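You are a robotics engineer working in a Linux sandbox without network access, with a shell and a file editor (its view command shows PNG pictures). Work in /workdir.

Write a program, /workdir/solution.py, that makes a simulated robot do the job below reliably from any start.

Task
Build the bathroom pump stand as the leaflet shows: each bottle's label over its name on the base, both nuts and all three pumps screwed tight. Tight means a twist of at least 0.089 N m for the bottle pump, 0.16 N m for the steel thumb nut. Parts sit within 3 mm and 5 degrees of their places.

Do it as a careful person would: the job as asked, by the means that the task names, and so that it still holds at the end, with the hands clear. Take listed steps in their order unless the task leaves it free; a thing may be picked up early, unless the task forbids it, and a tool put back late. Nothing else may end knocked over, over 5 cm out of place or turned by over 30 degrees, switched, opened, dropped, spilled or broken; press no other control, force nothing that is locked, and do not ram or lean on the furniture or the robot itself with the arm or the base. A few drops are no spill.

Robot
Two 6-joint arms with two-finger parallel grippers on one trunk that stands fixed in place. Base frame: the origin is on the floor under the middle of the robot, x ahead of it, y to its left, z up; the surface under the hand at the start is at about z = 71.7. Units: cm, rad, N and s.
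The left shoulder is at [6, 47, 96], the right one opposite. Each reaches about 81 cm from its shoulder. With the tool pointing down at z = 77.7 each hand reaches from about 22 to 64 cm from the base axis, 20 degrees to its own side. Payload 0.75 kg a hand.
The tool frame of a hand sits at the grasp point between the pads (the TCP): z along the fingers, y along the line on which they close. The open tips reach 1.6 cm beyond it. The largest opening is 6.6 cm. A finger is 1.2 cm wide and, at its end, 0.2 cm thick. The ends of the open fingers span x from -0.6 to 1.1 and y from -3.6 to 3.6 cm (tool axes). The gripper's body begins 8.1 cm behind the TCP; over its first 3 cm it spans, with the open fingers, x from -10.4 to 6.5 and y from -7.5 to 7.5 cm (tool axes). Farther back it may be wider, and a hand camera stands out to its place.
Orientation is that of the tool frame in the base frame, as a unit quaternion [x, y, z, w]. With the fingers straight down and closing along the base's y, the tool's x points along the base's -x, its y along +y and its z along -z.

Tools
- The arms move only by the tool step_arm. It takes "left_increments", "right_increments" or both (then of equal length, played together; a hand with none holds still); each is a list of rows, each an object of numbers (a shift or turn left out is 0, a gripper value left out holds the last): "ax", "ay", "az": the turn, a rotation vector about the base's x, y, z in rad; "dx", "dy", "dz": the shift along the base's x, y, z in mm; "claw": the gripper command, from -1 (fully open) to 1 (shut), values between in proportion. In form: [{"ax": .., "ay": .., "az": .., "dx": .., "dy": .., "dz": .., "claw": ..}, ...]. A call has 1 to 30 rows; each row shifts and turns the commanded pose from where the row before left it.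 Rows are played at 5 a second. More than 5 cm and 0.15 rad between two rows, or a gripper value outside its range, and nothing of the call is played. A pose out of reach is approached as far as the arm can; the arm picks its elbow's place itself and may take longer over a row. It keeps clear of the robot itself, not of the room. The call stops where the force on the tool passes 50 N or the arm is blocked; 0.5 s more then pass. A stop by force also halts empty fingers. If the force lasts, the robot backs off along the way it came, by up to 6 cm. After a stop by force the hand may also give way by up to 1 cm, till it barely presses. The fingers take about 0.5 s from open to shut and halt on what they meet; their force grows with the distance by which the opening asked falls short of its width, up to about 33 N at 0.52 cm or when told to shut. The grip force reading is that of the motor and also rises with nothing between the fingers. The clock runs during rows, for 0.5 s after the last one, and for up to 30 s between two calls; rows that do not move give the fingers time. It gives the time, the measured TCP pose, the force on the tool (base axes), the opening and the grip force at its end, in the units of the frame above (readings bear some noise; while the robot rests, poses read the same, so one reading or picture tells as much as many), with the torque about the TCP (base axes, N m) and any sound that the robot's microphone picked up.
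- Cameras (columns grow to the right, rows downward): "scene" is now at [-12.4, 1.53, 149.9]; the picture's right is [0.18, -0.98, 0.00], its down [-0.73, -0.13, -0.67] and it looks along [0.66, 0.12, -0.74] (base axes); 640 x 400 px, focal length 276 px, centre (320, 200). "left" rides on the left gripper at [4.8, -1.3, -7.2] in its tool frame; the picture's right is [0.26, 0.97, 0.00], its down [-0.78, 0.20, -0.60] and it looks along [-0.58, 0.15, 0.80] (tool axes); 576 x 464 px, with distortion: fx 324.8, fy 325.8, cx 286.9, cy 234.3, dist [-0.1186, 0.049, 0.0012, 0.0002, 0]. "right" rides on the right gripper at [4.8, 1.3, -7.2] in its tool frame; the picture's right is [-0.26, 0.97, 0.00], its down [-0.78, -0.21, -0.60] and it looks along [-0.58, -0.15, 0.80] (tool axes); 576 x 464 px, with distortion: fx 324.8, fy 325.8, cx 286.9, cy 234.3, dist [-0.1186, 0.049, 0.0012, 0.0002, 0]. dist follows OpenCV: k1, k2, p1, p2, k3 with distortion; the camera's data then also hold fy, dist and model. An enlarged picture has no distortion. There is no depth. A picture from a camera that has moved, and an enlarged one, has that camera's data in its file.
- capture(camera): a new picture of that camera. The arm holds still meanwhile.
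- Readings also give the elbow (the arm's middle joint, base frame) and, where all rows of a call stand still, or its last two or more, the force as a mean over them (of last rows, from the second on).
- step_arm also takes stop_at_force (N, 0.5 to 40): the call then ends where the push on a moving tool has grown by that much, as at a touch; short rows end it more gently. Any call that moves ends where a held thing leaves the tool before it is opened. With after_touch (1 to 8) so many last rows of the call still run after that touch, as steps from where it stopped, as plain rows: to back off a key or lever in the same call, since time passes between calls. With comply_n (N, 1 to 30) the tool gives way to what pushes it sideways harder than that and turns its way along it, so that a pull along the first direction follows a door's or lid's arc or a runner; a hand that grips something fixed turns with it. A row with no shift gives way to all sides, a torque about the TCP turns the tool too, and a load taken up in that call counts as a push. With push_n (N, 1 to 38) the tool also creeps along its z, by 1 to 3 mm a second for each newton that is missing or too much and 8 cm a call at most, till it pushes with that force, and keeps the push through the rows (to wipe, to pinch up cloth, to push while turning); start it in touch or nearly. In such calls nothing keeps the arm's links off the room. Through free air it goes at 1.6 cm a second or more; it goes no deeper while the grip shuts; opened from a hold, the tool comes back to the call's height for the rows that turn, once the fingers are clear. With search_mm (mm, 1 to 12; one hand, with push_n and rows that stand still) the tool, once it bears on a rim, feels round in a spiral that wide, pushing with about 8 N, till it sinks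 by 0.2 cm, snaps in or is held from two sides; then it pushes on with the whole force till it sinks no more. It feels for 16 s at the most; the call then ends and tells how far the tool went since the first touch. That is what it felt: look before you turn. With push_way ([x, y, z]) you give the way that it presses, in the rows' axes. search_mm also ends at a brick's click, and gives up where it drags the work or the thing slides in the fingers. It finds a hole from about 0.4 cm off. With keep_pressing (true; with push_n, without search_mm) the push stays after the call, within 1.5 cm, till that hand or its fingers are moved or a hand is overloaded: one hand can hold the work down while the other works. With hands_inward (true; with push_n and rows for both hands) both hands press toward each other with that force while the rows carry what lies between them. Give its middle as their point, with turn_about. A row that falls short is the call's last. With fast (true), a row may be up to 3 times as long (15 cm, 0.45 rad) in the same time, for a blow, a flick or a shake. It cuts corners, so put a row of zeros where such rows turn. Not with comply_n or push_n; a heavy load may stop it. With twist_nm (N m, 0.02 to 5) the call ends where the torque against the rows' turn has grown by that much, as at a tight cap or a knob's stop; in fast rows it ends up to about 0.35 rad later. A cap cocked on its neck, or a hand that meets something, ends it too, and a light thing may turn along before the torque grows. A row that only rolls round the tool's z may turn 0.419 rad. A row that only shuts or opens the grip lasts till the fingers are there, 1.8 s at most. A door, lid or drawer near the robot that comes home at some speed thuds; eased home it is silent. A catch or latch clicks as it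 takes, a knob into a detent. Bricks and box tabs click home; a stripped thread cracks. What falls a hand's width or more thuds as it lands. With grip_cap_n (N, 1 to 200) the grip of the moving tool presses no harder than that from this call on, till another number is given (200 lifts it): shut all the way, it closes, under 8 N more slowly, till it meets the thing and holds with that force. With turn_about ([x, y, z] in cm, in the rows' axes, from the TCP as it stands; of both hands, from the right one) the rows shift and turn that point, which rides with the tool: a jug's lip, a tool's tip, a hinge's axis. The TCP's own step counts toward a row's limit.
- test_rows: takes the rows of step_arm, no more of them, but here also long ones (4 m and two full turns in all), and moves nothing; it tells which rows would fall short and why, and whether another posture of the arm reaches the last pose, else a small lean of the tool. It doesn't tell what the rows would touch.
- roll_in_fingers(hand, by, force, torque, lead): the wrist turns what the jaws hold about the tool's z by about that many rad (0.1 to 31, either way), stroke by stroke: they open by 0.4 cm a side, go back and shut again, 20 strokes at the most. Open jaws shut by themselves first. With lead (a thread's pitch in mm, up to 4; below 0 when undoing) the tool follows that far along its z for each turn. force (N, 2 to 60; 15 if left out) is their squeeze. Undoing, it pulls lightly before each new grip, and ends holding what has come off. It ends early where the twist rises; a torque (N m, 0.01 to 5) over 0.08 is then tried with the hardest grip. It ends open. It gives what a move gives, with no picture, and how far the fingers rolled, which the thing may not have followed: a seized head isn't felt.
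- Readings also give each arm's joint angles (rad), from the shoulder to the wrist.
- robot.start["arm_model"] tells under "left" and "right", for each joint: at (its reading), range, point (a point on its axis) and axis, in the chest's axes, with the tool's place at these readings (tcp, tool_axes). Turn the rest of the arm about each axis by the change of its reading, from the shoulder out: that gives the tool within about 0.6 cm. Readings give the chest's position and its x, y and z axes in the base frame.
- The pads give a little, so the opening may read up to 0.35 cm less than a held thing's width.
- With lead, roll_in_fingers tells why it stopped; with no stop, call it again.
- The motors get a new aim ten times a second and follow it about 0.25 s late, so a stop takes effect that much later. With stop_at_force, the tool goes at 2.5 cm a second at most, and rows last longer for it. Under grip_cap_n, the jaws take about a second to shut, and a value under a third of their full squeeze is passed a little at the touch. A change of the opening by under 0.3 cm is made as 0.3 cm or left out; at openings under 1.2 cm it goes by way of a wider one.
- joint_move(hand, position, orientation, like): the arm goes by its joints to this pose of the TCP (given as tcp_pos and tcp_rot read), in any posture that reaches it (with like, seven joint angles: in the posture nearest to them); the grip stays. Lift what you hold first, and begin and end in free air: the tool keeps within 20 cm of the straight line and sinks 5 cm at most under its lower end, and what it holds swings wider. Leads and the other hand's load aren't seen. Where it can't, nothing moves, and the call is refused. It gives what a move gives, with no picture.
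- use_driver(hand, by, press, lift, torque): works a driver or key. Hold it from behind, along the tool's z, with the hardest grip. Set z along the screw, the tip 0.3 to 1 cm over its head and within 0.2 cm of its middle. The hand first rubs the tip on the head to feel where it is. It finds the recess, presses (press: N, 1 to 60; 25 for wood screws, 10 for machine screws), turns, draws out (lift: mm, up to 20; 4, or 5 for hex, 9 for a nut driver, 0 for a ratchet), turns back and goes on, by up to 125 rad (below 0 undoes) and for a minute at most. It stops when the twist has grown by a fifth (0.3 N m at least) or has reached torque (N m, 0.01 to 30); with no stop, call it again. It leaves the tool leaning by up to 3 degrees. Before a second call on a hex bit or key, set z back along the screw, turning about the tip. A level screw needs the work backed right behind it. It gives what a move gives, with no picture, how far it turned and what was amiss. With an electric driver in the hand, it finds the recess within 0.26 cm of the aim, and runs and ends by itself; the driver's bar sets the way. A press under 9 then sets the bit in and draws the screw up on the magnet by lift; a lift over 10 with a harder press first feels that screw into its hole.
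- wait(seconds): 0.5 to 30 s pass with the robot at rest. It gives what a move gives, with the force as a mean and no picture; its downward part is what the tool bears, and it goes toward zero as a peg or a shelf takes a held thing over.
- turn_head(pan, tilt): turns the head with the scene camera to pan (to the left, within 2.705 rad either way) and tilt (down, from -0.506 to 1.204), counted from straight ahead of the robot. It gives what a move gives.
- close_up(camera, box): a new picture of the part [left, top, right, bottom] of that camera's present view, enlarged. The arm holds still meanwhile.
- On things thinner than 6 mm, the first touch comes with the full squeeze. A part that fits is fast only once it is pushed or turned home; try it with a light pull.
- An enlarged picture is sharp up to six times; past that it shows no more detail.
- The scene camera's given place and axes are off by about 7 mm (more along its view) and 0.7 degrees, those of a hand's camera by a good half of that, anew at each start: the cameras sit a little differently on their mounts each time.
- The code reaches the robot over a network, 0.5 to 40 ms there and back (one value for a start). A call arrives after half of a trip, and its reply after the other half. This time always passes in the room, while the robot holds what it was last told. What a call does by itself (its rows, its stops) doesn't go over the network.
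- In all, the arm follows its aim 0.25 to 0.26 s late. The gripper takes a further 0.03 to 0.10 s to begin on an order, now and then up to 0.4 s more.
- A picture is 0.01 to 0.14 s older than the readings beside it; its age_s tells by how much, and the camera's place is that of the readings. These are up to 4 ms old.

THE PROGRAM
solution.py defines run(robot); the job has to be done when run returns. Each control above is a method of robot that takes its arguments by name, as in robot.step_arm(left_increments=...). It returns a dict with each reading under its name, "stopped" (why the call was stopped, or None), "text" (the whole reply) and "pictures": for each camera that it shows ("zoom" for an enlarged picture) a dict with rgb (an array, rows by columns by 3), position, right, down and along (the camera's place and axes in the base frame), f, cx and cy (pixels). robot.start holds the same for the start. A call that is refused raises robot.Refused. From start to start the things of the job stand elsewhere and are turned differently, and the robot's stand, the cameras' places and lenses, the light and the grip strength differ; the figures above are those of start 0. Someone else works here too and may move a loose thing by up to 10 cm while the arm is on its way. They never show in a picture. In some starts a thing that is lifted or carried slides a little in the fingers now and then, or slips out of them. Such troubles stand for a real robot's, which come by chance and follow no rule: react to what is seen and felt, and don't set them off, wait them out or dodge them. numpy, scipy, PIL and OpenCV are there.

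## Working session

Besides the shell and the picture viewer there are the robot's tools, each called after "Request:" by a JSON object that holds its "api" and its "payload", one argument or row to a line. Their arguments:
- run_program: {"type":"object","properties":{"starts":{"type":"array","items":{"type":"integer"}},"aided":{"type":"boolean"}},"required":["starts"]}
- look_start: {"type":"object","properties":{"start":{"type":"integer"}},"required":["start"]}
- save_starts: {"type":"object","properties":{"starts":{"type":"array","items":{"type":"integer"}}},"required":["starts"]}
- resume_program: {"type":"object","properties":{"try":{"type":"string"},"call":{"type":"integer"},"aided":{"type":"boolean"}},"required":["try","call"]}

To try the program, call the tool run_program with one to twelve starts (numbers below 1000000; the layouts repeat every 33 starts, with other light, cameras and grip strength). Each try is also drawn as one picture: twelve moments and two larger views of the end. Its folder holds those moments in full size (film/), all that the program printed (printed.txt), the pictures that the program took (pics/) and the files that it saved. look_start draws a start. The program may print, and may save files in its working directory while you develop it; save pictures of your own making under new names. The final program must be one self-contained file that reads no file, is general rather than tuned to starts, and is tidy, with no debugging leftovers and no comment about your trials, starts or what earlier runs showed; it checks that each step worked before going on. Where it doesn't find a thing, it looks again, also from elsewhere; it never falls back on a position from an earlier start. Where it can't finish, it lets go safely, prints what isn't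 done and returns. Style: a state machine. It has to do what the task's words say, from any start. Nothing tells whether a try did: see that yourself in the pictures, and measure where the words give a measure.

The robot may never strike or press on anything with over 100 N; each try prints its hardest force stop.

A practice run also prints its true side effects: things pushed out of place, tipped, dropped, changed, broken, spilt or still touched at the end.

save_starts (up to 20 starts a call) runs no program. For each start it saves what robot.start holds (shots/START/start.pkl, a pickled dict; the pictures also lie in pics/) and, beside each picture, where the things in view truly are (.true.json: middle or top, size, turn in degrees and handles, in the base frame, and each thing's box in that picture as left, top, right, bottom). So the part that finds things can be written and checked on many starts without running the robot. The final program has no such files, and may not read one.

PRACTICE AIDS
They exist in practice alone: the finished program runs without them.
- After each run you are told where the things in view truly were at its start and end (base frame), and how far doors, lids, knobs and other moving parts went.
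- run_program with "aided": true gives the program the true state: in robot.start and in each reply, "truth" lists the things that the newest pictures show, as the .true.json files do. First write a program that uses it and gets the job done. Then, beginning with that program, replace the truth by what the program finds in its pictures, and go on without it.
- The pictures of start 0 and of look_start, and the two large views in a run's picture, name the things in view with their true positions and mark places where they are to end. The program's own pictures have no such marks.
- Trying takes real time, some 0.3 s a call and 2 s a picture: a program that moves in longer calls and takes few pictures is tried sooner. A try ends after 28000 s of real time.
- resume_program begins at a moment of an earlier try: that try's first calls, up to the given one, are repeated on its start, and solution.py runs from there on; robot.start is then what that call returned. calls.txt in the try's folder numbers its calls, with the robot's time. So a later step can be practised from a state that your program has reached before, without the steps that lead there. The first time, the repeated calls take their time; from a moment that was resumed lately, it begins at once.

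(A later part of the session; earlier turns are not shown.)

View /workdir/v/a.png

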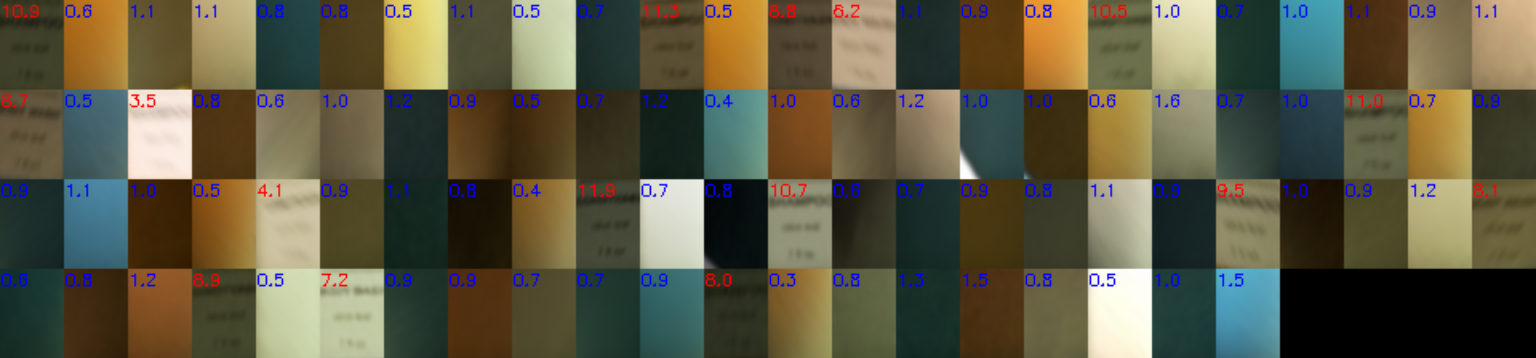

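```bash
cd /workdir && ls -la src dev tools && wc -l src/*.py
```

```text
dev:
total 200
drwxr-xr-x  3 agent agent 4096 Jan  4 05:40 .
drwxr-xr-x 10 agent agent 4096 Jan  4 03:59 ..
-rw-r--r--  1 agent agent 1889 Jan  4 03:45 a_cal.py
-rw-r--r--  1 agent agent 1866 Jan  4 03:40 a_fric.py
-rw-r--r--  1 agent agent  765 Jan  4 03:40 a_fric2.py
-rw-r--r--  1 agent agent 2355 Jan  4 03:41 a_fric3.py
-rw-r--r--  1 agent agent 2643 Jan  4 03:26 base0.py
drwxr-xr-x  2 agent agent 4096 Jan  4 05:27 cache
-rw-r--r--  1 agent agent 1131 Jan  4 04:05 cal0.pkl
-rw-r--r--  1 agent agent 1120 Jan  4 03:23 e1.py
-rw-r--r--  1 agent agent 1629 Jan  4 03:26 e2.py
-rw-r--r--  1 agent agent 1355 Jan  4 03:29 e3.py
-rw-r--r--  1 agent agent 1377 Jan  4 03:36 e4.py
-rw-r--r--  1 agent agent 1273 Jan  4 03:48 e5.py
-rw-r--r--  1 agent agent 1009 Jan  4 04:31 jt.py
-rw-r--r--  1 agent agent 2677 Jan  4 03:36 kin0.py
-rw-r--r--  1 agent agent 1319 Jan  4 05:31 lib.py
-rw-r--r--  1 agent agent 2043 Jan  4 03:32 m_base.py
-rw-r--r--  1 agent agent  395 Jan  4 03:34 m_base2.py
-rw-r--r--  1 agent agent 1212 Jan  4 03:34 m_base3.py
-rw-r--r--  1 agent agent 2625 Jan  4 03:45 m_cal.py
-rw-r--r--  1 agent agent  668 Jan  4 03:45 m_cal2.py
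-rw-r--r--  1 agent agent 3882 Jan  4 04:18 m_parts.py
-rw-r--r--  1 agent agent  704 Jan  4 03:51 mosaic.py
-rw-r--r--  1 agent agent  612 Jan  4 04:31 pics.py
-rw-r--r--  1 agent agent  776 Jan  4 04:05 rec.py
-rw-r--r--  1 agent agent 1160 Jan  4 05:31 s_1.py
-rw-r--r--  1 agent agent 1023 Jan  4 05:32 s_2.py
-rw-r--r--  1 agent agent  692 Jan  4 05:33 s_3.py
-rw-r--r--  1 agent agent 2035 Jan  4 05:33 s_4.py
-rw-r--r--  1 agent agent 1797 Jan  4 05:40 s_5.py
-rw-r--r--  1 agent agent 1282 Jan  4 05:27 s_col.py
-rw-r--r--  1 agent agent  777 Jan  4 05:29 s_leaf.py
-rw-r--r--  1 agent agent 2321 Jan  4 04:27 st0.pkl
-rw-r--r--  1 agent agent 3027 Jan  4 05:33 sv.py
-rw-r--r--  1 agent agent  542 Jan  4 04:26 t1.py
-rw-r--r--  1 agent agent 1111 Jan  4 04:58 t2.py
-rw-r--r--  1 agent agent 1865 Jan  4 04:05 t_cal.py
-rw-r--r--  1 agent agent 3022 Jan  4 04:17 v0.py
-rw-r--r--  1 agent agent 7045 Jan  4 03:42 vis0.py
-rw-r--r--  1 agent agent 4787 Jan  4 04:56 x0.py
-rw-r--r--  1 agent agent 2784 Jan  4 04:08 x1.py
-rw-r--r--  1 agent agent 1133 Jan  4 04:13 x2.py
-rw-r--r--  1 agent agent 3271 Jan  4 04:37 x3.py
-rw-r--r--  1 agent agent 2345 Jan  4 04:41 x4.py
-rw-r--r--  1 agent agent 1537 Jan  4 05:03 x5.py
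-rw-r--r--  1 agent agent 2144 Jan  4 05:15 x6.py
-rw-r--r--  1 agent agent 2021 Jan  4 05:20 x7.py

src:
total 68
drwxr-xr-x  2 agent agent  4096 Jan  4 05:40 .
drwxr-xr-x 10 agent agent  4096 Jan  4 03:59 ..
-rw-r--r--  1 agent agent  9606 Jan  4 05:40 a_geometry.py
-rw-r--r--  1 agent agent  7629 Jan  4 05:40 b_parts.py
-rw-r--r--  1 agent agent  7260 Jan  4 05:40 c_view.py
-rw-r--r--  1 agent agent  6410 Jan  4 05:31 d_search.py
-rw-r--r--  1 agent agent 14810 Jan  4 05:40 e_arm.py
-rw-r--r--  1 agent agent  5748 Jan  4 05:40 f_world.py

tools:
total 28
drwxr-xr-x  2 agent agent 4096 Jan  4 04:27 .
drwxr-xr-x 10 agent agent 4096 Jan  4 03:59 ..
-rw-r--r--  1 agent agent  585 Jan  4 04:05 build.py
-rw-r--r--  1 agent agent  762 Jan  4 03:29 crop.py
-rw-r--r--  1 agent agent  859 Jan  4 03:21 lay.py
-rw-r--r--  1 agent agent  657 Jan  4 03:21 mont.py
-rw-r--r--  1 agent agent   97 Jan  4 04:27 x.sh
  247 src/a_geometry.py
  168 src/b_parts.py
  143 src/c_view.py
  115 src/d_search.py
  311 src/e_arm.py
  117 src/f_world.py
 1101 total
```

```bash
cd /workdir && cat src/a_geometry.py src/b_parts.py
```

```text
"""Builds the bathroom pump stand: three bottles, the collar plate, two nuts, three pumps.

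Lengths are in cm, angles in rad; a pose is a 4 x 4 matrix in the robot's base frame.
"""
import functools
import itertools

import cv2
import numpy as np
from scipy.optimize import least_squares
from scipy.spatial import ConvexHull
from scipy.spatial.transform import Rotation

# ---------------------------------------------------------------------------------------------
# Geometry
# ---------------------------------------------------------------------------------------------

PI = np.pi
UP = np.array([0.0, 0.0, 1.0])
norm = np.linalg.norm
rad = np.radians


def pose(place=(0, 0, 0), axes=np.eye(3)):
    result = np.eye(4)
    result[:3, :3], result[:3, 3] = axes, place
    return result


def shift(x=0.0, y=0.0, z=0.0):
    return pose((x, y, z))


def turn_x(angle):
    c, s = np.cos(angle), np.sin(angle)
    return np.array([[1, 0, 0, 0], [0, c, -s, 0], [0, s, c, 0], [0, 0, 0, 1]])


def turn_y(angle):
    c, s = np.cos(angle), np.sin(angle)
    return np.array([[c, 0, s, 0], [0, 1, 0, 0], [-s, 0, c, 0], [0, 0, 0, 1]])


def turn_z(angle):
    c, s = np.cos(angle), np.sin(angle)
    return np.array([[c, -s, 0, 0], [s, c, 0, 0], [0, 0, 1, 0], [0, 0, 0, 1]])


def inv(m):
    return pose(-m[:3, :3].T @ m[:3, 3], m[:3, :3].T)


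def from_vector(v):
    """The pose of a shift and a rotation vector."""
    return pose(v[:3], cv2.Rodrigues(np.array(v[3:6], float))[0])


def to_vector(m):
    return np.r_[m[:3, 3], Rotation.from_matrix(m[:3, :3]).as_rotvec()]


def nudged(m, v):
    """The pose m shifted by v[:3] and turned by v[3:] about its own origin, in outer axes."""
    return pose(m[:3, 3] + v[:3], from_vector(v)[:3, :3] @ m[:3, :3])


def difference(a, b):
    """The nudge that takes pose b to pose a."""
    return to_vector(pose(a[:3, 3] - b[:3, 3], a[:3, :3] @ b[:3, :3].T))


def put(m, points):
    return np.asarray(points, float) @ m[:3, :3].T + m[:3, 3]


def unit(v):
    return v / (norm(v, axis=-1, keepdims=True) + 1e-12)


def wrap(angle, period=2 * PI):
    return (angle + period / 2) % period - period / 2


def heading(v):
    return np.arctan2(v[1], v[0])


def angle_between(a, b):
    return np.arccos(np.clip(unit(a) @ unit(b), -1, 1))


def spaced(a, b, step):
    """Points from a to b, both included, no farther apart than step."""
    a, b = np.asarray(a, float), np.asarray(b, float)
    return np.linspace(a, b, int(np.ceil(norm(b - a) / step - 1e-9)) + 1)


def levelled(m):
    """The pose m with its z axis set upright."""
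    return pose(m[:3, 3]) @ turn_z(heading(m[:3, 0]))


def box_corners(low, high):
    return np.array(list(itertools.product(*zip(low, high))), float)


def disc_corners(x, y, z, radius, count=12):
    angle = np.arange(count) * 2 * PI / count
    return np.c_[x + radius * np.cos(angle), y + radius * np.sin(angle), np.full(count, z)]


class Solid:
    """A union of convex pieces, kept as their planes and as points along their edges."""

    def __init__(self, pieces, where, planes, starts, points):
        self.pieces, self.where = pieces, where
        self.planes, self.starts, self.points = planes, starts, points
        self.low, self.high = points.min(0), points.max(0)

    @classmethod
    def around(cls, pieces, step=0.6):
        """The solid whose pieces are the hulls of these sets of corners."""
        planes, points = [], []
        for corners in pieces:
            hull = ConvexHull(corners)
            flat = hull.equations.round(5)
            planes.append(np.unique(flat, axis=0))
            for face, neighbours in enumerate(hull.neighbors):
                for k, other in enumerate(neighbours):
                    if other > face and (flat[face] != flat[other]).any():
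                        points.append(spaced(*hull.points[np.delete(hull.simplices[face], k)], step))
        points = np.vstack(points)
        _, keep = np.unique(np.round(points / (0.4 * step)), axis=0, return_index=True)
        points = np.vstack([points[keep], *pieces])
        starts = np.cumsum([0] + [len(p) for p in planes[:-1]])
        return cls(pieces, np.eye(4), np.vstack(planes), starts, np.unique(points.round(3), axis=0))

    def at(self, m):
        return Solid(self.pieces, m @ self.where, self.planes @ inv(m), self.starts, put(m, self.points))

    def distance(self, points):
        """A lower bound of each point's distance; below zero inside."""
        beyond = self.planes[:, :3] @ points.T + self.planes[:, 3:]
        return np.maximum.reduceat(beyond, self.starts).min(0)

    @property
    def corners(self):
        return put(self.where, np.vstack(self.pieces))

    def gap(self, other, limit):
        """The room between two solids, or limit where there is more."""
        if (self.low > other.high + limit).any() or (other.low > self.high + limit).any():
            return limit
        least = limit
        for a, b in ((self, other), (other, self)):
            near = b.points[((b.points > a.low - limit) & (b.points < a.high + limit)).all(1)]
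            if len(near):
                least = min(least, a.distance(near).min())
        return least

    def hides(self, points, eye, shrink=0.04):
        """Tells for each point whether the solid lies between it and the eye."""
        start = self.planes[:, :3] @ points.T + self.planes[:, 3:] + shrink
        end = self.planes[:, :3] @ eye[:, None] + self.planes[:, 3:] + shrink
        falls = start > end
        crossing = start / np.where(falls, start - end, start - end - 1e-9)
        enter = np.maximum.reduceat(np.where(falls, crossing, 0), self.starts)
        leave = np.minimum.reduceat(np.where(falls, 1, crossing), self.starts)
        return (np.maximum(enter, 0) < np.minimum(leave, 1)).any(0)


class Shape:
    """A thing's form: convex pieces, and samples of the edges that it shows in pictures.

    A sample's tone is 1 where the thing is brighter than what lies beyond the edge, -1 where
    it is darker, and 0 where it may be either. dark holds places that always look dark.
    """

    def __init__(self, step=0.6):
        self.pieces, self.rows, self.step, self.dark = [], [], step, np.zeros((0, 3))

    @classmethod
    def joined(cls, members):
        """One shape out of several, each given with its pose."""
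        result = cls(1.5)
        for shape, where in members:
            place, along, outward, rest = np.split(shape.table, (3, 6, 9), axis=1)
            result.pieces += [put(where, piece) for piece in shape.pieces]
            result.rows += list(np.c_[put(where, place), along @ where[:3, :3].T, outward @ where[:3, :3].T, rest])
        return result

    def box(self, low, high):
        self.pieces.append(box_corners(low, high))

    def cylinder(self, x, y, low, high, radius, count=12):
        self.pieces.append(np.vstack([disc_corners(x, y, z, radius, count) for z in (low, high)]))

    def line(self, a, b, outward, count, tone=0, radius=0.0):
        a, b = np.array(a, float), np.array(b, float)
        for t in 0.05 + 0.9 * (np.arange(count) + 0.5) / count:
            self.rows.append(np.r_[a + t * (b - a), unit(b - a), outward, radius, tone])

    def frame(self, x, y, z, half_x, half_y, count_x, count_y, tone=0):
        for s in (-1, 1):
            edge_x, edge_y = x + s * half_x, y + s * half_y
            self.line((x - half_x, edge_y, z), (x + half_x, edge_y, z), (0, s, 0), count_x, tone)
            self.line((edge_x, y - half_y, z), (edge_x, y + half_y, z), (s, 0, 0), count_y, tone)

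    def ring(self, x, y, z, radius, count, tone=0):
        for u, v, _ in disc_corners(0, 0, 0, 1, count):
            self.rows.append(np.r_[x + radius * u, y + radius * v, z, -v, u, 0, u, v, 0, 0, tone])

    def rod(self, a, b, radius, count, tone=0):
        """The two outlines of a round rod, which depend on where it is seen from."""
        for s in (-1, 1):
            self.line(a, b, (0, 0, 0), count, tone, s * radius)

    def solid(self):
        return Solid.around(self.pieces, self.step)

    def table(self):
        return np.array(self.rows)

    def edges(self, eye):
        """Place, direction, outward direction and tone of the samples that face this eye."""
        place, along, outward, radius, tone = np.split(self.table, (3, 6, 9, 10), axis=1)
        sight = eye - place
        sight -= along * (sight * along).sum(1, keepdims=True)
        sine = np.clip(radius / (norm(sight, axis=1, keepdims=True) + 1e-9), -1, 1)
        side = np.cross(along, unit(sight))
        place = place + radius * (unit(sight) * sine + side * np.sqrt(1 - sine ** 2))
        shown = ~self.solid.hides(place, eye)
        return place[shown], along[shown], (outward + side * np.sign(radius))[shown], tone[shown, 0]

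    def outline(self, where, camera):
        """Place, slope of the sight line, outward normal and tone of the samples facing a camera."""
        place, along, outward, tone = self.edges(put(inv(where), camera[:3, 3]))
        seen = inv(camera) @ where
        local, along, outward = put(seen, place), along @ seen[:3, :3].T, outward @ seen[:3, :3].T
        slope = local[:, :2] / np.maximum(local[:, 2:], 1e-3)
        tangent = along[:, :2] - slope * along[:, 2:]
        normal = unit(tangent[:, ::-1] * (1, -1))
        lean = ((outward[:, :2] - slope * outward[:, 2:]) * normal).sum(1, keepdims=True)
        keep = norm(tangent, axis=1) > 0.2
        return put(where, place[keep]), slope[keep], np.where(lean < 0, -normal, normal)[keep], tone[keep]


# ---------------------------------------------------------------------------------------------
# The things' forms. Each stands on z = 0; the base's front, a label and a spout face -y.
# ---------------------------------------------------------------------------------------------

POCKET_PITCH, POCKET_FLOOR, POCKET_RIM = 6.25, 0.62, 2.65
POST_X, POST_TOP, STUD_TOP = 11.6, 12.0, 13.8
BOTTLE_HALF, BOTTLE_SHOULDER, BOTTLE_TOP, NECK_RADIUS = 2.3, 11.3, 13.4, 1.16
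PLATE_THICKNESS, REST_HEIGHT = 0.5, 1.58
NUT_RADIUS, NUT_TOP = 1.2, 1.4
TUBE_END, COLLAR_RADIUS, COLLAR_TOP, PUMP_TOP, SPOUT_Z, SPOUT_END = -9.8, 1.5, 1.6, 4.4, 4.0, 2.93


def base_shape():
    shape = Shape()
    shape.box((-12.8, -3.35, 0), (12.8, 3.35, POCKET_FLOOR))
    shape.frame(0, 0, POCKET_FLOOR, 12.79, 3.3, 30, 14, 1)
    for x in (-POST_X, POST_X):
        shape.cylinder(x, 0, POCKET_FLOOR, POST_TOP, 0.59, 8)
        shape.cylinder(x, 0, POST_TOP, STUD_TOP, 0.22, 6)
        shape.rod((x, 0, 1.6), (x, 0, POST_TOP), 0.59, 16)
        shape.rod((x, 0, POST_TOP), (x, 0, 13.6), 0.285, 4)
        shape.ring(x, 0, POST_TOP, 0.59, 24, 1)
        shape.ring(x, 0, STUD_TOP, 0.2, 12, 1)
    for x in (-POCKET_PITCH, 0, POCKET_PITCH):
        shape.frame(x, 0, POCKET_RIM, 2.715, 2.715, 8, 8, 1)
        shape.frame(x, 0, POCKET_RIM, 2.51, 2.51, 6, 6, -1)
        shape.frame(x, 0, POCKET_FLOOR, 2.39, 2.39, 4, 4, 1)
        for s in (-2.54, 2.54):
            shape.box((x + s - 0.15, -2.69, POCKET_FLOOR), (x + s + 0.15, 2.69, POCKET_RIM - 0.1))
            shape.box((x - 2.69, s - 0.15, POCKET_FLOOR), (x + 2.69, s + 0.15, POCKET_RIM - 0.1))
    return shape


def bottle_shape():
    shape, r = Shape(), 0.36
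    c, brim = BOTTLE_HALF - r, BOTTLE_SHOULDER - 0.7 * r
    corners = list(itertools.product((-c, c), repeat=2))
    shape.pieces.append(np.vstack([disc_corners(x, y, z, r, 8) for x, y in corners for z in (0, brim + 0.1)]
                                  + [disc_corners(0, 0, 11.62, 1.1, 4)]))
    shape.cylinder(0, 0, BOTTLE_SHOULDER, BOTTLE_TOP, NECK_RADIUS)
    for x, y in corners:
        shape.rod((x, y, 0.5), (x, y, brim), r, 14)
    for s in (-c, c):
        shape.rod((-c, s, brim), (c, s, brim), r, 8)
        shape.rod((s, -c, brim), (s, c, brim), r, 8)
    shape.frame(0, 0, 0.1, BOTTLE_HALF - 0.03, BOTTLE_HALF - 0.03, 6, 6)
    shape.rod((0, 0, 11.66), (0, 0, BOTTLE_TOP), NECK_RADIUS, 5)
    shape.ring(0, 0, BOTTLE_TOP, NECK_RADIUS, 24, 1)
    shape.ring(0, 0, BOTTLE_TOP, 0.88, 24, -1)
    shape.ring(0, 0, 11.66, NECK_RADIUS + 0.01, 20)
    return shape


def plate_shape():
    shape = Shape()
    shape.box((-12.8, -2.4, 0), (12.8, 2.4, PLATE_THICKNESS))
    shape.frame(0, 0, PLATE_THICKNESS, 12.8, 2.4, 30, 8)
    shape.frame(0, 0, 0, 12.8, 2.4, 30, 8)
    for x in (-POCKET_PITCH, 0, POCKET_PITCH):
        shape.ring(x, 0, PLATE_THICKNESS, 1.28, 24)
    for x in (-POST_X, POST_X):
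        shape.ring(x, 0, PLATE_THICKNESS, 0.38, 12)
    return shape


def nut_shape():
    shape = Shape(0.4)
    shape.cylinder(0, 0, 0.4, NUT_TOP, NUT_RADIUS, 24)
    shape.cylinder(0, 0, 0, 0.4, 0.7)
    shape.ring(0, 0, NUT_TOP, NUT_RADIUS, 32, 1)
    shape.ring(0, 0, NUT_TOP, 0.34, 16, -1)
    shape.ring(0, 0, 0.4, NUT_RADIUS, 24)
    return shape


def pump_shape(sketch=False):
    """The pump, with the lower rim of its collar at z = 0; its sketch serves for a first search."""
    shape, pale = Shape(0.4), 1 if sketch else 0
    for low, high, radius, count, tone in ((TUBE_END, -2.6, 0.22, 20, pale), (-2.2, 0, 0.56, 5, pale),
                                           (0, COLLAR_TOP, COLLAR_RADIUS, 5, -1), (COLLAR_TOP, 3.3, 0.44, 3, -1),
                                           (3.3, PUMP_TOP, 1.03, 3, -1)):
        shape.cylinder(0, 0, low, high, radius, 16 if radius > 1 else 8)
        shape.rod((0, 0, low), (0, 0, high), radius, count, tone)
    for z, radius, count in ((0, COLLAR_RADIUS, 12), (COLLAR_TOP, COLLAR_RADIUS, 12), (3.3, 1.03, 8),
                             (PUMP_TOP, 1.03, 8)):
        shape.ring(0, 0, z, radius, count if sketch else 2 * count)
    shape.dark = np.vstack([disc_corners(0, 0, z, radius, 4) for z, radius in ((0.5, 0.9), (1.1, 0.9), (3.9, 0.5))])
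    if not sketch:
        ends = [disc_corners(0, 0, z, 0.4, 8) for z in (0, SPOUT_END)]
        shape.pieces.append(put(shift(z=SPOUT_Z) @ turn_x(PI / 2), np.vstack(ends)))
        shape.rod((0, -SPOUT_END, SPOUT_Z), (0, -1.1, SPOUT_Z), 0.4, 8, -1)
        shape.ring(0, 0, TUBE_END, 0.22, 6)
    return shape


def spout_shape():
    """The edges of the spout alone, which tell how a pump is turned."""
    shape = Shape(0.4)
    shape.pieces = PUMP.pieces
    shape.rod((0, -SPOUT_END, SPOUT_Z), (0, -1.1, SPOUT_Z), 0.4, 10)
    shape.line((-0.4, -SPOUT_END, SPOUT_Z), (0.4, -SPOUT_END, SPOUT_Z), (0, -1, 0), 3)
    shape.line((0, -SPOUT_END, SPOUT_Z - 0.4), (0, -SPOUT_END, SPOUT_Z + 0.4), (0, -1, 0), 3)
    return shape


def holder_shape():
    shape = Shape(0.8)
    shape.box((-11.25, -4.47, 0), (11.25, 4.47, 0.6))
    shape.box((-11.25, -2.5, 9.85), (11.25, 2.5, 10.7))
    for z, half_y in ((0, 4.47), (0.6, 4.47), (9.85, 2.5), (10.7, 2.5)):
        shape.frame(0, 0, z, 11.25, half_y, 20, 6)
    for s in (-1, 1):
        shape.box((s * 10.65 - 0.6, -2.5, 0.6), (s * 10.65 + 0.6, 2.5, 9.85))
        for x, y in itertools.product((10.05, 11.25), (-2.5, 2.5)):
            shape.line((s * x, y, 0.6), (s * x, y, 9.85), (0, y, 0), 8)
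    for x in (-6.55, 0, 6.55):
        shape.ring(x, 0, 10.7, 0.73, 12)
    return shape


def rest_shape():
    shape = Shape(0.8)
    shape.box((-9.6, -1.0, 0), (9.6, 1.0, 0.6))
    for x in (-9.6, 8.2):
        shape.box((x, -3.2, 0), (x + 1.4, 3.2, REST_HEIGHT))
    return shape


def leaflet_shape():
    shape = Shape(1.5)
    section = ((-9.75, 0), (-9.75, 0.6), (5.6, 26.6), (9.7, 26.6), (9.7, 0))
    shape.pieces.append(np.array([(x, y, z) for x in (-21, 21) for y, z in section]))
    shape.line((-21, -9.75, 0.6), (21, -9.75, 0.6), (0, -1, 0), 30, 1)
    for x in (-21, 21):
        shape.line((x, -9.75, 0.6), (x, -4.3, 9.8), (x, 0, 0), 15, 1)
    return shape


BASE, BOTTLE, PLATE, NUT = base_shape(), bottle_shape(), plate_shape(), nut_shape()
PUMP, PUMP_SKETCH = pump_shape(), pump_shape(sketch=True)
SPOUT, HOLDER, REST, LEAFLET = spout_shape(), holder_shape(), rest_shape(), leaflet_shape()

PAD_X = 0.35
# A finger's sections: z, x from and to, and how far its inner and outer face lie beyond the opening.
FINGER = ((1.6, -0.15, 0.87, 0.0, 0.28), (-3.0, -1.8, 1.8, 0.3, 2.2), (-4.2, -2.8, 2.8, 0.3, 2.7),
          (-8.1, -2.8, 2.8, 0.3, 3.2))


@functools.lru_cache(None)
def fingers_solid(opening):
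    pieces = []
    for s in (-1, 1):
        sections = [box_corners((x0, s * (opening / 2 + y0), z), (x1, s * (opening / 2 + y1), z))[::2]
                    for z, x0, x1, y0, y1 in FINGER]
        pieces += [np.vstack(pair) for pair in zip(sections, sections[1:])]
    return Solid.around(pieces, 0.5)


PALM = Solid.around([box_corners((-3.2, -7.5, -11.5), (3.2, 7.5, -8.1)),
                     box_corners((-10.4, -2.4, -14.5), (0, 2.4, -8.1)),
                     box_corners((3.0, -3.2, -11.0), (6.5, 3.2, -5.6)),
                     box_corners((-3.5, -3.5, -23.0), (3.5, 3.5, -11.5))], 1.0)
FOREARM_SOLID = Solid.around([box_corners((-3.5, -3.5, -3), (3.5, 3.5, 32))], 1.5)
# The deck that carries the arms, and their feet; z counts from the shoulders' height.
DECK = Solid.around([box_corners((-25, -64, -36), (17.2, 64, -12.5))]
                    + [np.vstack([disc_corners(6, y, z, 7.5) for z in (-12.5, 4)]) for y in (-47, 47)], 2.0)
```

```bash
cd /workdir && cat src/c_view.py src/d_search.py
```

```text
# ---------------------------------------------------------------------------------------------
# Pictures, and fitting shapes to them
# ---------------------------------------------------------------------------------------------

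def camera_pose(picture):
    u, _, v = np.linalg.svd(np.array([picture["right"], picture["down"], picture["along"]]).T)
    return pose(picture["position"], u @ v)


def stitch(pictures):
    """One picture out of equally enlarged parts of a camera's view."""
    first = pictures[0]
    height, width = first["rgb"].shape[:2]
    centres = np.array([(p["cx"], p["cy"]) for p in pictures])
    centre = centres.max(0)
    size = tuple(int(n) for n in centre - centres.min(0) + (width, height))
    weight = np.outer(np.bartlett(height + 2)[1:-1], np.bartlett(width + 2)[1:-1])[..., None] ** 2
    total = 0
    for picture, offset in zip(pictures, centre - centres):
        weighted = np.dstack([picture["rgb"] * weight, weight]).astype(np.float32)
        total = total + cv2.warpAffine(weighted, np.c_[np.eye(2), offset], size)
    return dict(first, rgb=total[..., :3] / (total[..., 3:] + 1e-20), cx=centre[0], cy=centre[1])


class View:
    """A picture without distortion, with the camera's pose and the solids that may hide things."""

    def __init__(self, picture, camera, screens=()):
        self.rgb, self.f = picture["rgb"], picture["f"]
        self.centre = np.array([picture["cx"], picture["cy"]]) - 0.5
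        self.size = np.array(self.rgb.shape[1::-1])
        self.camera, self.screens = camera, list(screens)

    @property
    def eye(self):
        return self.camera[:3, 3]

    def smooth(self):
        return cv2.GaussianBlur(self.rgb.astype(np.float32), (0, 0), 0.8)

    def dark(self):
        """For each pixel how dark it is, from 0 to 1, with small gleams left out."""
        light = cv2.morphologyEx(self.smooth.max(2), cv2.MORPH_OPEN, np.ones((5, 5)))
        return np.clip(2.5 - light / (0.24 * np.percentile(light[::4, ::4], 70) + 1), 0, 1).astype(np.float32)

    def project(self, points):
        local = (points - self.eye) @ self.camera[:3, :3]
        return local[..., :2] / np.maximum(local[..., 2:], 1e-3) * self.f + self.centre

    def shows(self, points, others=(), border=3):
        """Tells for each point whether it is in the picture and not hidden."""
        pixels = self.project(points)
        shown = ((pixels > border) & (pixels < self.size - 1 - border)).all(1)
        for solid in itertools.chain(self.screens, others):
            if not shown.any():
                break
            shown[shown] = ~solid.hides(points[shown], self.eye)
        return shown

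    def sample(self, pixels, image=None):
        """The colours at a two-dimensional array of pixel places."""
        pixels = pixels.astype(np.float32)
        image = self.smooth if image is None else image
        return cv2.remap(image, pixels[..., 0], pixels[..., 1], cv2.INTER_LINEAR,
                         borderMode=cv2.BORDER_REPLICATE)

    def look_up(self, points, others=(), image=None):
        """The colours of those points that the picture shows."""
        pixels = self.project(points[self.shows(points, others)])
        return self.sample(pixels[None], image)[0] if len(pixels) else []

    def outline(self, shape, where, others=()):
        """Place, pixel, outward normal and tone of the edge samples that should be in view."""
        place, slope, normal, tone = shape.outline(where, self.camera)
        keep = self.shows(place, others)
        return place[keep], slope[keep] * self.f + self.centre, normal[keep], tone[keep]

    def find_edges(self, pixels, normal, tone, reach):
        """Looks along each normal for the best edge; gives its offset and its strength, 0 to 1."""
        offsets = np.arange(-reach - 1, reach + 1.01, 0.5)
        line = pixels[:, None] + offsets[:, None] * normal[:, None]
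        aside = 1.5 * (normal[:, ::-1] * (1, -1))[:, None]
        profile = (self.sample(line - aside) + self.sample(line) + self.sample(line + aside)) / 3
        rise = profile[:, 2:] - profile[:, :-2]
        step = norm(rise, axis=2) * (rise.sum(2) * tone[:, None] <= 0)
        inner, offsets = step[:, 1:-1], offsets[2:-2]
        peaks = np.where((inner >= step[:, 2:]) & (inner > step[:, :-2]), inner, 0)
        best = (peaks / (peaks + 15) * np.exp(-0.5 * (offsets / (0.6 * reach)) ** 2)).argmax(1)
        rows = np.arange(len(pixels))
        before, top, after = (step[rows, best + k] for k in range(3))
        fine = 0.25 * (before - after) / np.minimum(before - 2 * top + after, -1e-6)
        strength = peaks[rows, best]
        return np.where(strength > 0, offsets[best] + fine, 0), strength / (strength + 10)


class Fit:
    """A shape's pose fitted to the edges in some views.

    spread tells how far the pose may be off (a nudge), reach how far an edge is sought at first.
    quality is the share of the expected edge samples that were found, count their number.
    """

    FINEST = 0.12

    def __init__(self, shape, guess, views, spread, reach=0.5, others=(), start=None):
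        prior = np.diag(1 / np.square(spread))
        self.pose = guess if start is None else start
        self.quality, self.count, self.information = 0.0, 0, np.zeros((6, 6))
        rounds = int(np.ceil(np.log(self.FINEST / reach) / np.log(0.62))) + 1
        for width in reach * 0.62 ** np.arange(rounds):
            found = [m for m in (self._measure(shape, v, width, others) for v in views) if m]
            if not found:
                self.quality, self.count = 0.0, 0
                return
            slope, offset, strength, scatter = (np.concatenate(column) for column in zip(*found))
            pull = prior @ difference(guess, self.pose)
            change = np.zeros(6)
            for _ in range(6):
                weight = strength / (1 + ((offset - slope @ change) / scatter) ** 2) ** 2
                self.information = slope.T @ (slope * weight[:, None])
                change = np.linalg.solve(self.information + prior, slope.T @ (weight * offset) + pull)
            self.pose = nudged(self.pose, change)
            hits = (np.abs(offset - slope @ change) < 1) & (strength > 0.3)
            self.quality, self.count = hits.mean(), len(hits)

    def _measure(self, shape, view, width, others):
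        """How each sample moves with the pose, and where its edge is, in units of its tolerance."""
        place, pixels, normal, tone = view.outline(shape, self.pose, others)
        if not len(place):
            return None
        depth = (place - view.eye) @ view.camera[:3, 2]
        scale = view.f / np.median(depth)
        tolerance = max(1.0, self.FINEST / 2 * scale)
        reach = int(np.clip(width * scale, 2 * tolerance, 45) + 0.5)
        inward = -((pixels - view.centre) * normal).sum(1)
        gradient = np.c_[view.f * normal, inward] @ view.camera[:3, :3].T / depth[:, None]
        slope = np.c_[gradient, np.cross(place - self.pose[:3, 3], gradient)]
        offset, strength = view.find_edges(pixels, normal, tone, reach)
        return slope / tolerance, offset / tolerance, strength, np.full(len(place), 0.3 * reach / tolerance)


class Chart:
    """A view's edges and dark places, laid onto level planes over the table."""

    CELL, LEVEL, WAYS, MARGIN = 0.4, 1.2, 28, 70
    DARK, HIDDEN = 1 << 28, 1 << 29

    def __init__(self, view, zone, table, others=()):
        self.view, self.table = view, table
        self.solids = view.screens + list(others)
        self.corner = np.array([zone[0][0], zone[1][1]])
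        self.columns, self.rows = (np.subtract(zone[1], zone[0]) / self.CELL).astype(int) + 1
        blur = 0.4 * self.CELL / 2 * view.f / (view.eye[2] - table)
        self.image = cv2.GaussianBlur(view.smooth, (0, 0), blur) if blur > 0.8 else view.smooth
        self.layers, self.answers = {}, {}

    def place(self, row, column):
        return np.array([self.corner[0] + self.CELL * column, self.corner[1] - self.CELL * row, self.table])

    def _hidden(self, z):
        """Marks the pixels in which something else stands before the plane at this height."""
        mask = np.zeros(self.image.shape[:2], np.uint8)
        for solid in self.solids:
            for piece in solid.pieces:
                corners = put(solid.where, piece)
                if corners[:, 2].max() > z + 0.3:
                    corners[:, 2] = np.maximum(corners[:, 2], z)
                    pixels = np.clip(self.view.project(corners), -2e4, 2e4).astype(np.int32)
                    cv2.fillConvexPoly(mask, cv2.convexHull(pixels), 255)
        return mask

    def _layer(self, level):
        """For each cell a bit for each way in which it gets brighter there, and two more bits."""
        view, step = self.view, self.CELL / 2
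        x, y, z = self.place(-self.MARGIN, -self.MARGIN) + UP * level * self.LEVEL
        lens = np.array([[view.f, 0, view.centre[0]], [0, view.f, view.centre[1]], [0, 0, 1]])
        plane = lens @ inv(view.camera)[:3] @ np.array([[step, 0, x], [0, -step, y], [0, 0, z], [0, 0, 1]])
        size = 2 * (self.columns + 2 * self.MARGIN), 2 * (self.rows + 2 * self.MARGIN)

        def flat(image, outside=0):
            return cv2.warpPerspective(image, plane, size, flags=cv2.INTER_LINEAR | cv2.WARP_INVERSE_MAP,
                                       borderValue=outside)

        image = flat(self.image)
        dx, dy = cv2.Sobel(image, -1, 1, 0), cv2.Sobel(image, -1, 0, 1)
        ones = np.ones((1, 3), np.float32)
        strong = cv2.transform(dx * dx + dy * dy, ones) > 55 ** 2
        way = cv2.phase(cv2.transform(dx, ones), cv2.transform(dy, ones)) * (self.WAYS / (2 * PI)) + 0.5
        bits = strong * (1 << way.astype(np.int32) % self.WAYS)
        bits = bits[1:-1:2] | bits[2::2] | bits[:-2:2]
        bits = bits[:, 1:-1:2] | bits[:, 2::2] | bits[:, :-2:2]
        behind = np.add.outer(plane[2, 1] * np.arange(size[1]), plane[2, 0] * np.arange(size[0])) + plane[2, 2] < 1
        hidden = (cv2.dilate(flat(self._hidden(z), 255), np.ones((3, 3))) > 0) | behind
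        bits |= self.DARK * (flat(view.dark)[1:-1:2, 1:-1:2] > 0.5)
        return np.where(hidden[1:-1:2, 1:-1:2], self.HIDDEN, bits)

    def _answer(self, level, wanted):
        """3 where the wanted bits are found, 0 where they are missing, 1 where the cell is hidden."""
        if (level, wanted) not in self.answers:
            if level not in self.layers:
                self.layers[level] = self._layer(level)
            layer = self.layers[level]
            self.answers[level, wanted] = (layer & wanted > 0) * np.uint8(3) + (layer == self.HIDDEN)
        return self.answers[level, wanted]

    def score(self, shape, rest, first, last):
        """For each cell of these rows, how well the shape in this resting pose fits there."""
        middle = self.place((first + last) / 2, self.columns / 2)
        where, above = pose(middle) @ rest, pose(self.view.eye) @ turn_x(PI)
        place, _, normal, tone = shape.outline(where, above)
        way = np.round(np.arctan2(*-normal.T[::-1]) * self.WAYS / (2 * PI)).astype(int)
        rising, falling = (sum(1 << (way + turn + k) % self.WAYS for k in (-1, 0, 1)) for turn in (0, self.WAYS // 2))
        wanted = rising * (tone >= 0) + falling * (tone <= 0)
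        some = np.linspace(0, len(place) - 1, min(len(place), 85 - len(shape.dark))).astype(int)
        place = np.vstack([place[some], put(where, shape.dark)])
        wanted = np.r_[wanted[some], np.full(len(shape.dark), self.DARK)]
        level = np.round((place[:, 2] - self.table) / self.LEVEL).astype(int)
        sight = place - self.view.eye
        place = self.view.eye + sight * ((self.table + level * self.LEVEL - self.view.eye[2]) / sight[:, 2])[:, None]
        offset = np.round((place - middle)[:, :2] * (1, -1) / self.CELL - 0.5).astype(int)
        offset = np.clip(offset + self.MARGIN, 0, 2 * self.MARGIN - 1)
        total = np.zeros((last - first, self.columns), np.uint8)
        for height, bits, (column, row) in zip(level.tolist(), wanted.tolist(), offset.tolist()):
            total += self._answer(height, bits)[first + row:last + row, column:column + self.columns]
        return total * np.float32(1 / (3 * len(place)))


def candidates(shape, rests, charts, count):
    """The poses in which the shape fits best on these charts of one zone, with their scores."""
    chart = charts[0]
    best = np.zeros((chart.rows, chart.columns), np.float32)
    which = np.zeros(best.shape, int)
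    strip = 0.6 * (chart.view.eye[2] - chart.table) / chart.CELL
    bounds = np.linspace(0, chart.rows, int(chart.rows / strip) + 2).astype(int)
    for first, last in zip(bounds, bounds[1:]):
        for index, rest in enumerate(rests):
            score = sum(c.score(shape, rest, first, last) for c in charts) / len(charts)
            which[first:last][score > best[first:last]] = index
            best[first:last] = np.maximum(best[first:last], score)
    for c in charts:
        c.answers.clear()
    result = []
    for _ in range(count):
        row, column = np.unravel_index(best.argmax(), best.shape)
        if best[row, column] < 0.4:
            break
        result.append((best[row, column], pose(chart.place(row, column)) @ rests[which[row, column]]))
        best[max(row - 3, 0):row + 4, max(column - 3, 0):column + 4] = 0
    return result


def turned(rest, span, step):
    """A resting pose turned about the vertical through a span of angles."""
    return [turn_z(yaw) @ rest for yaw in np.linspace(0, span, int(span / step + 0.5), endpoint=False)]
```

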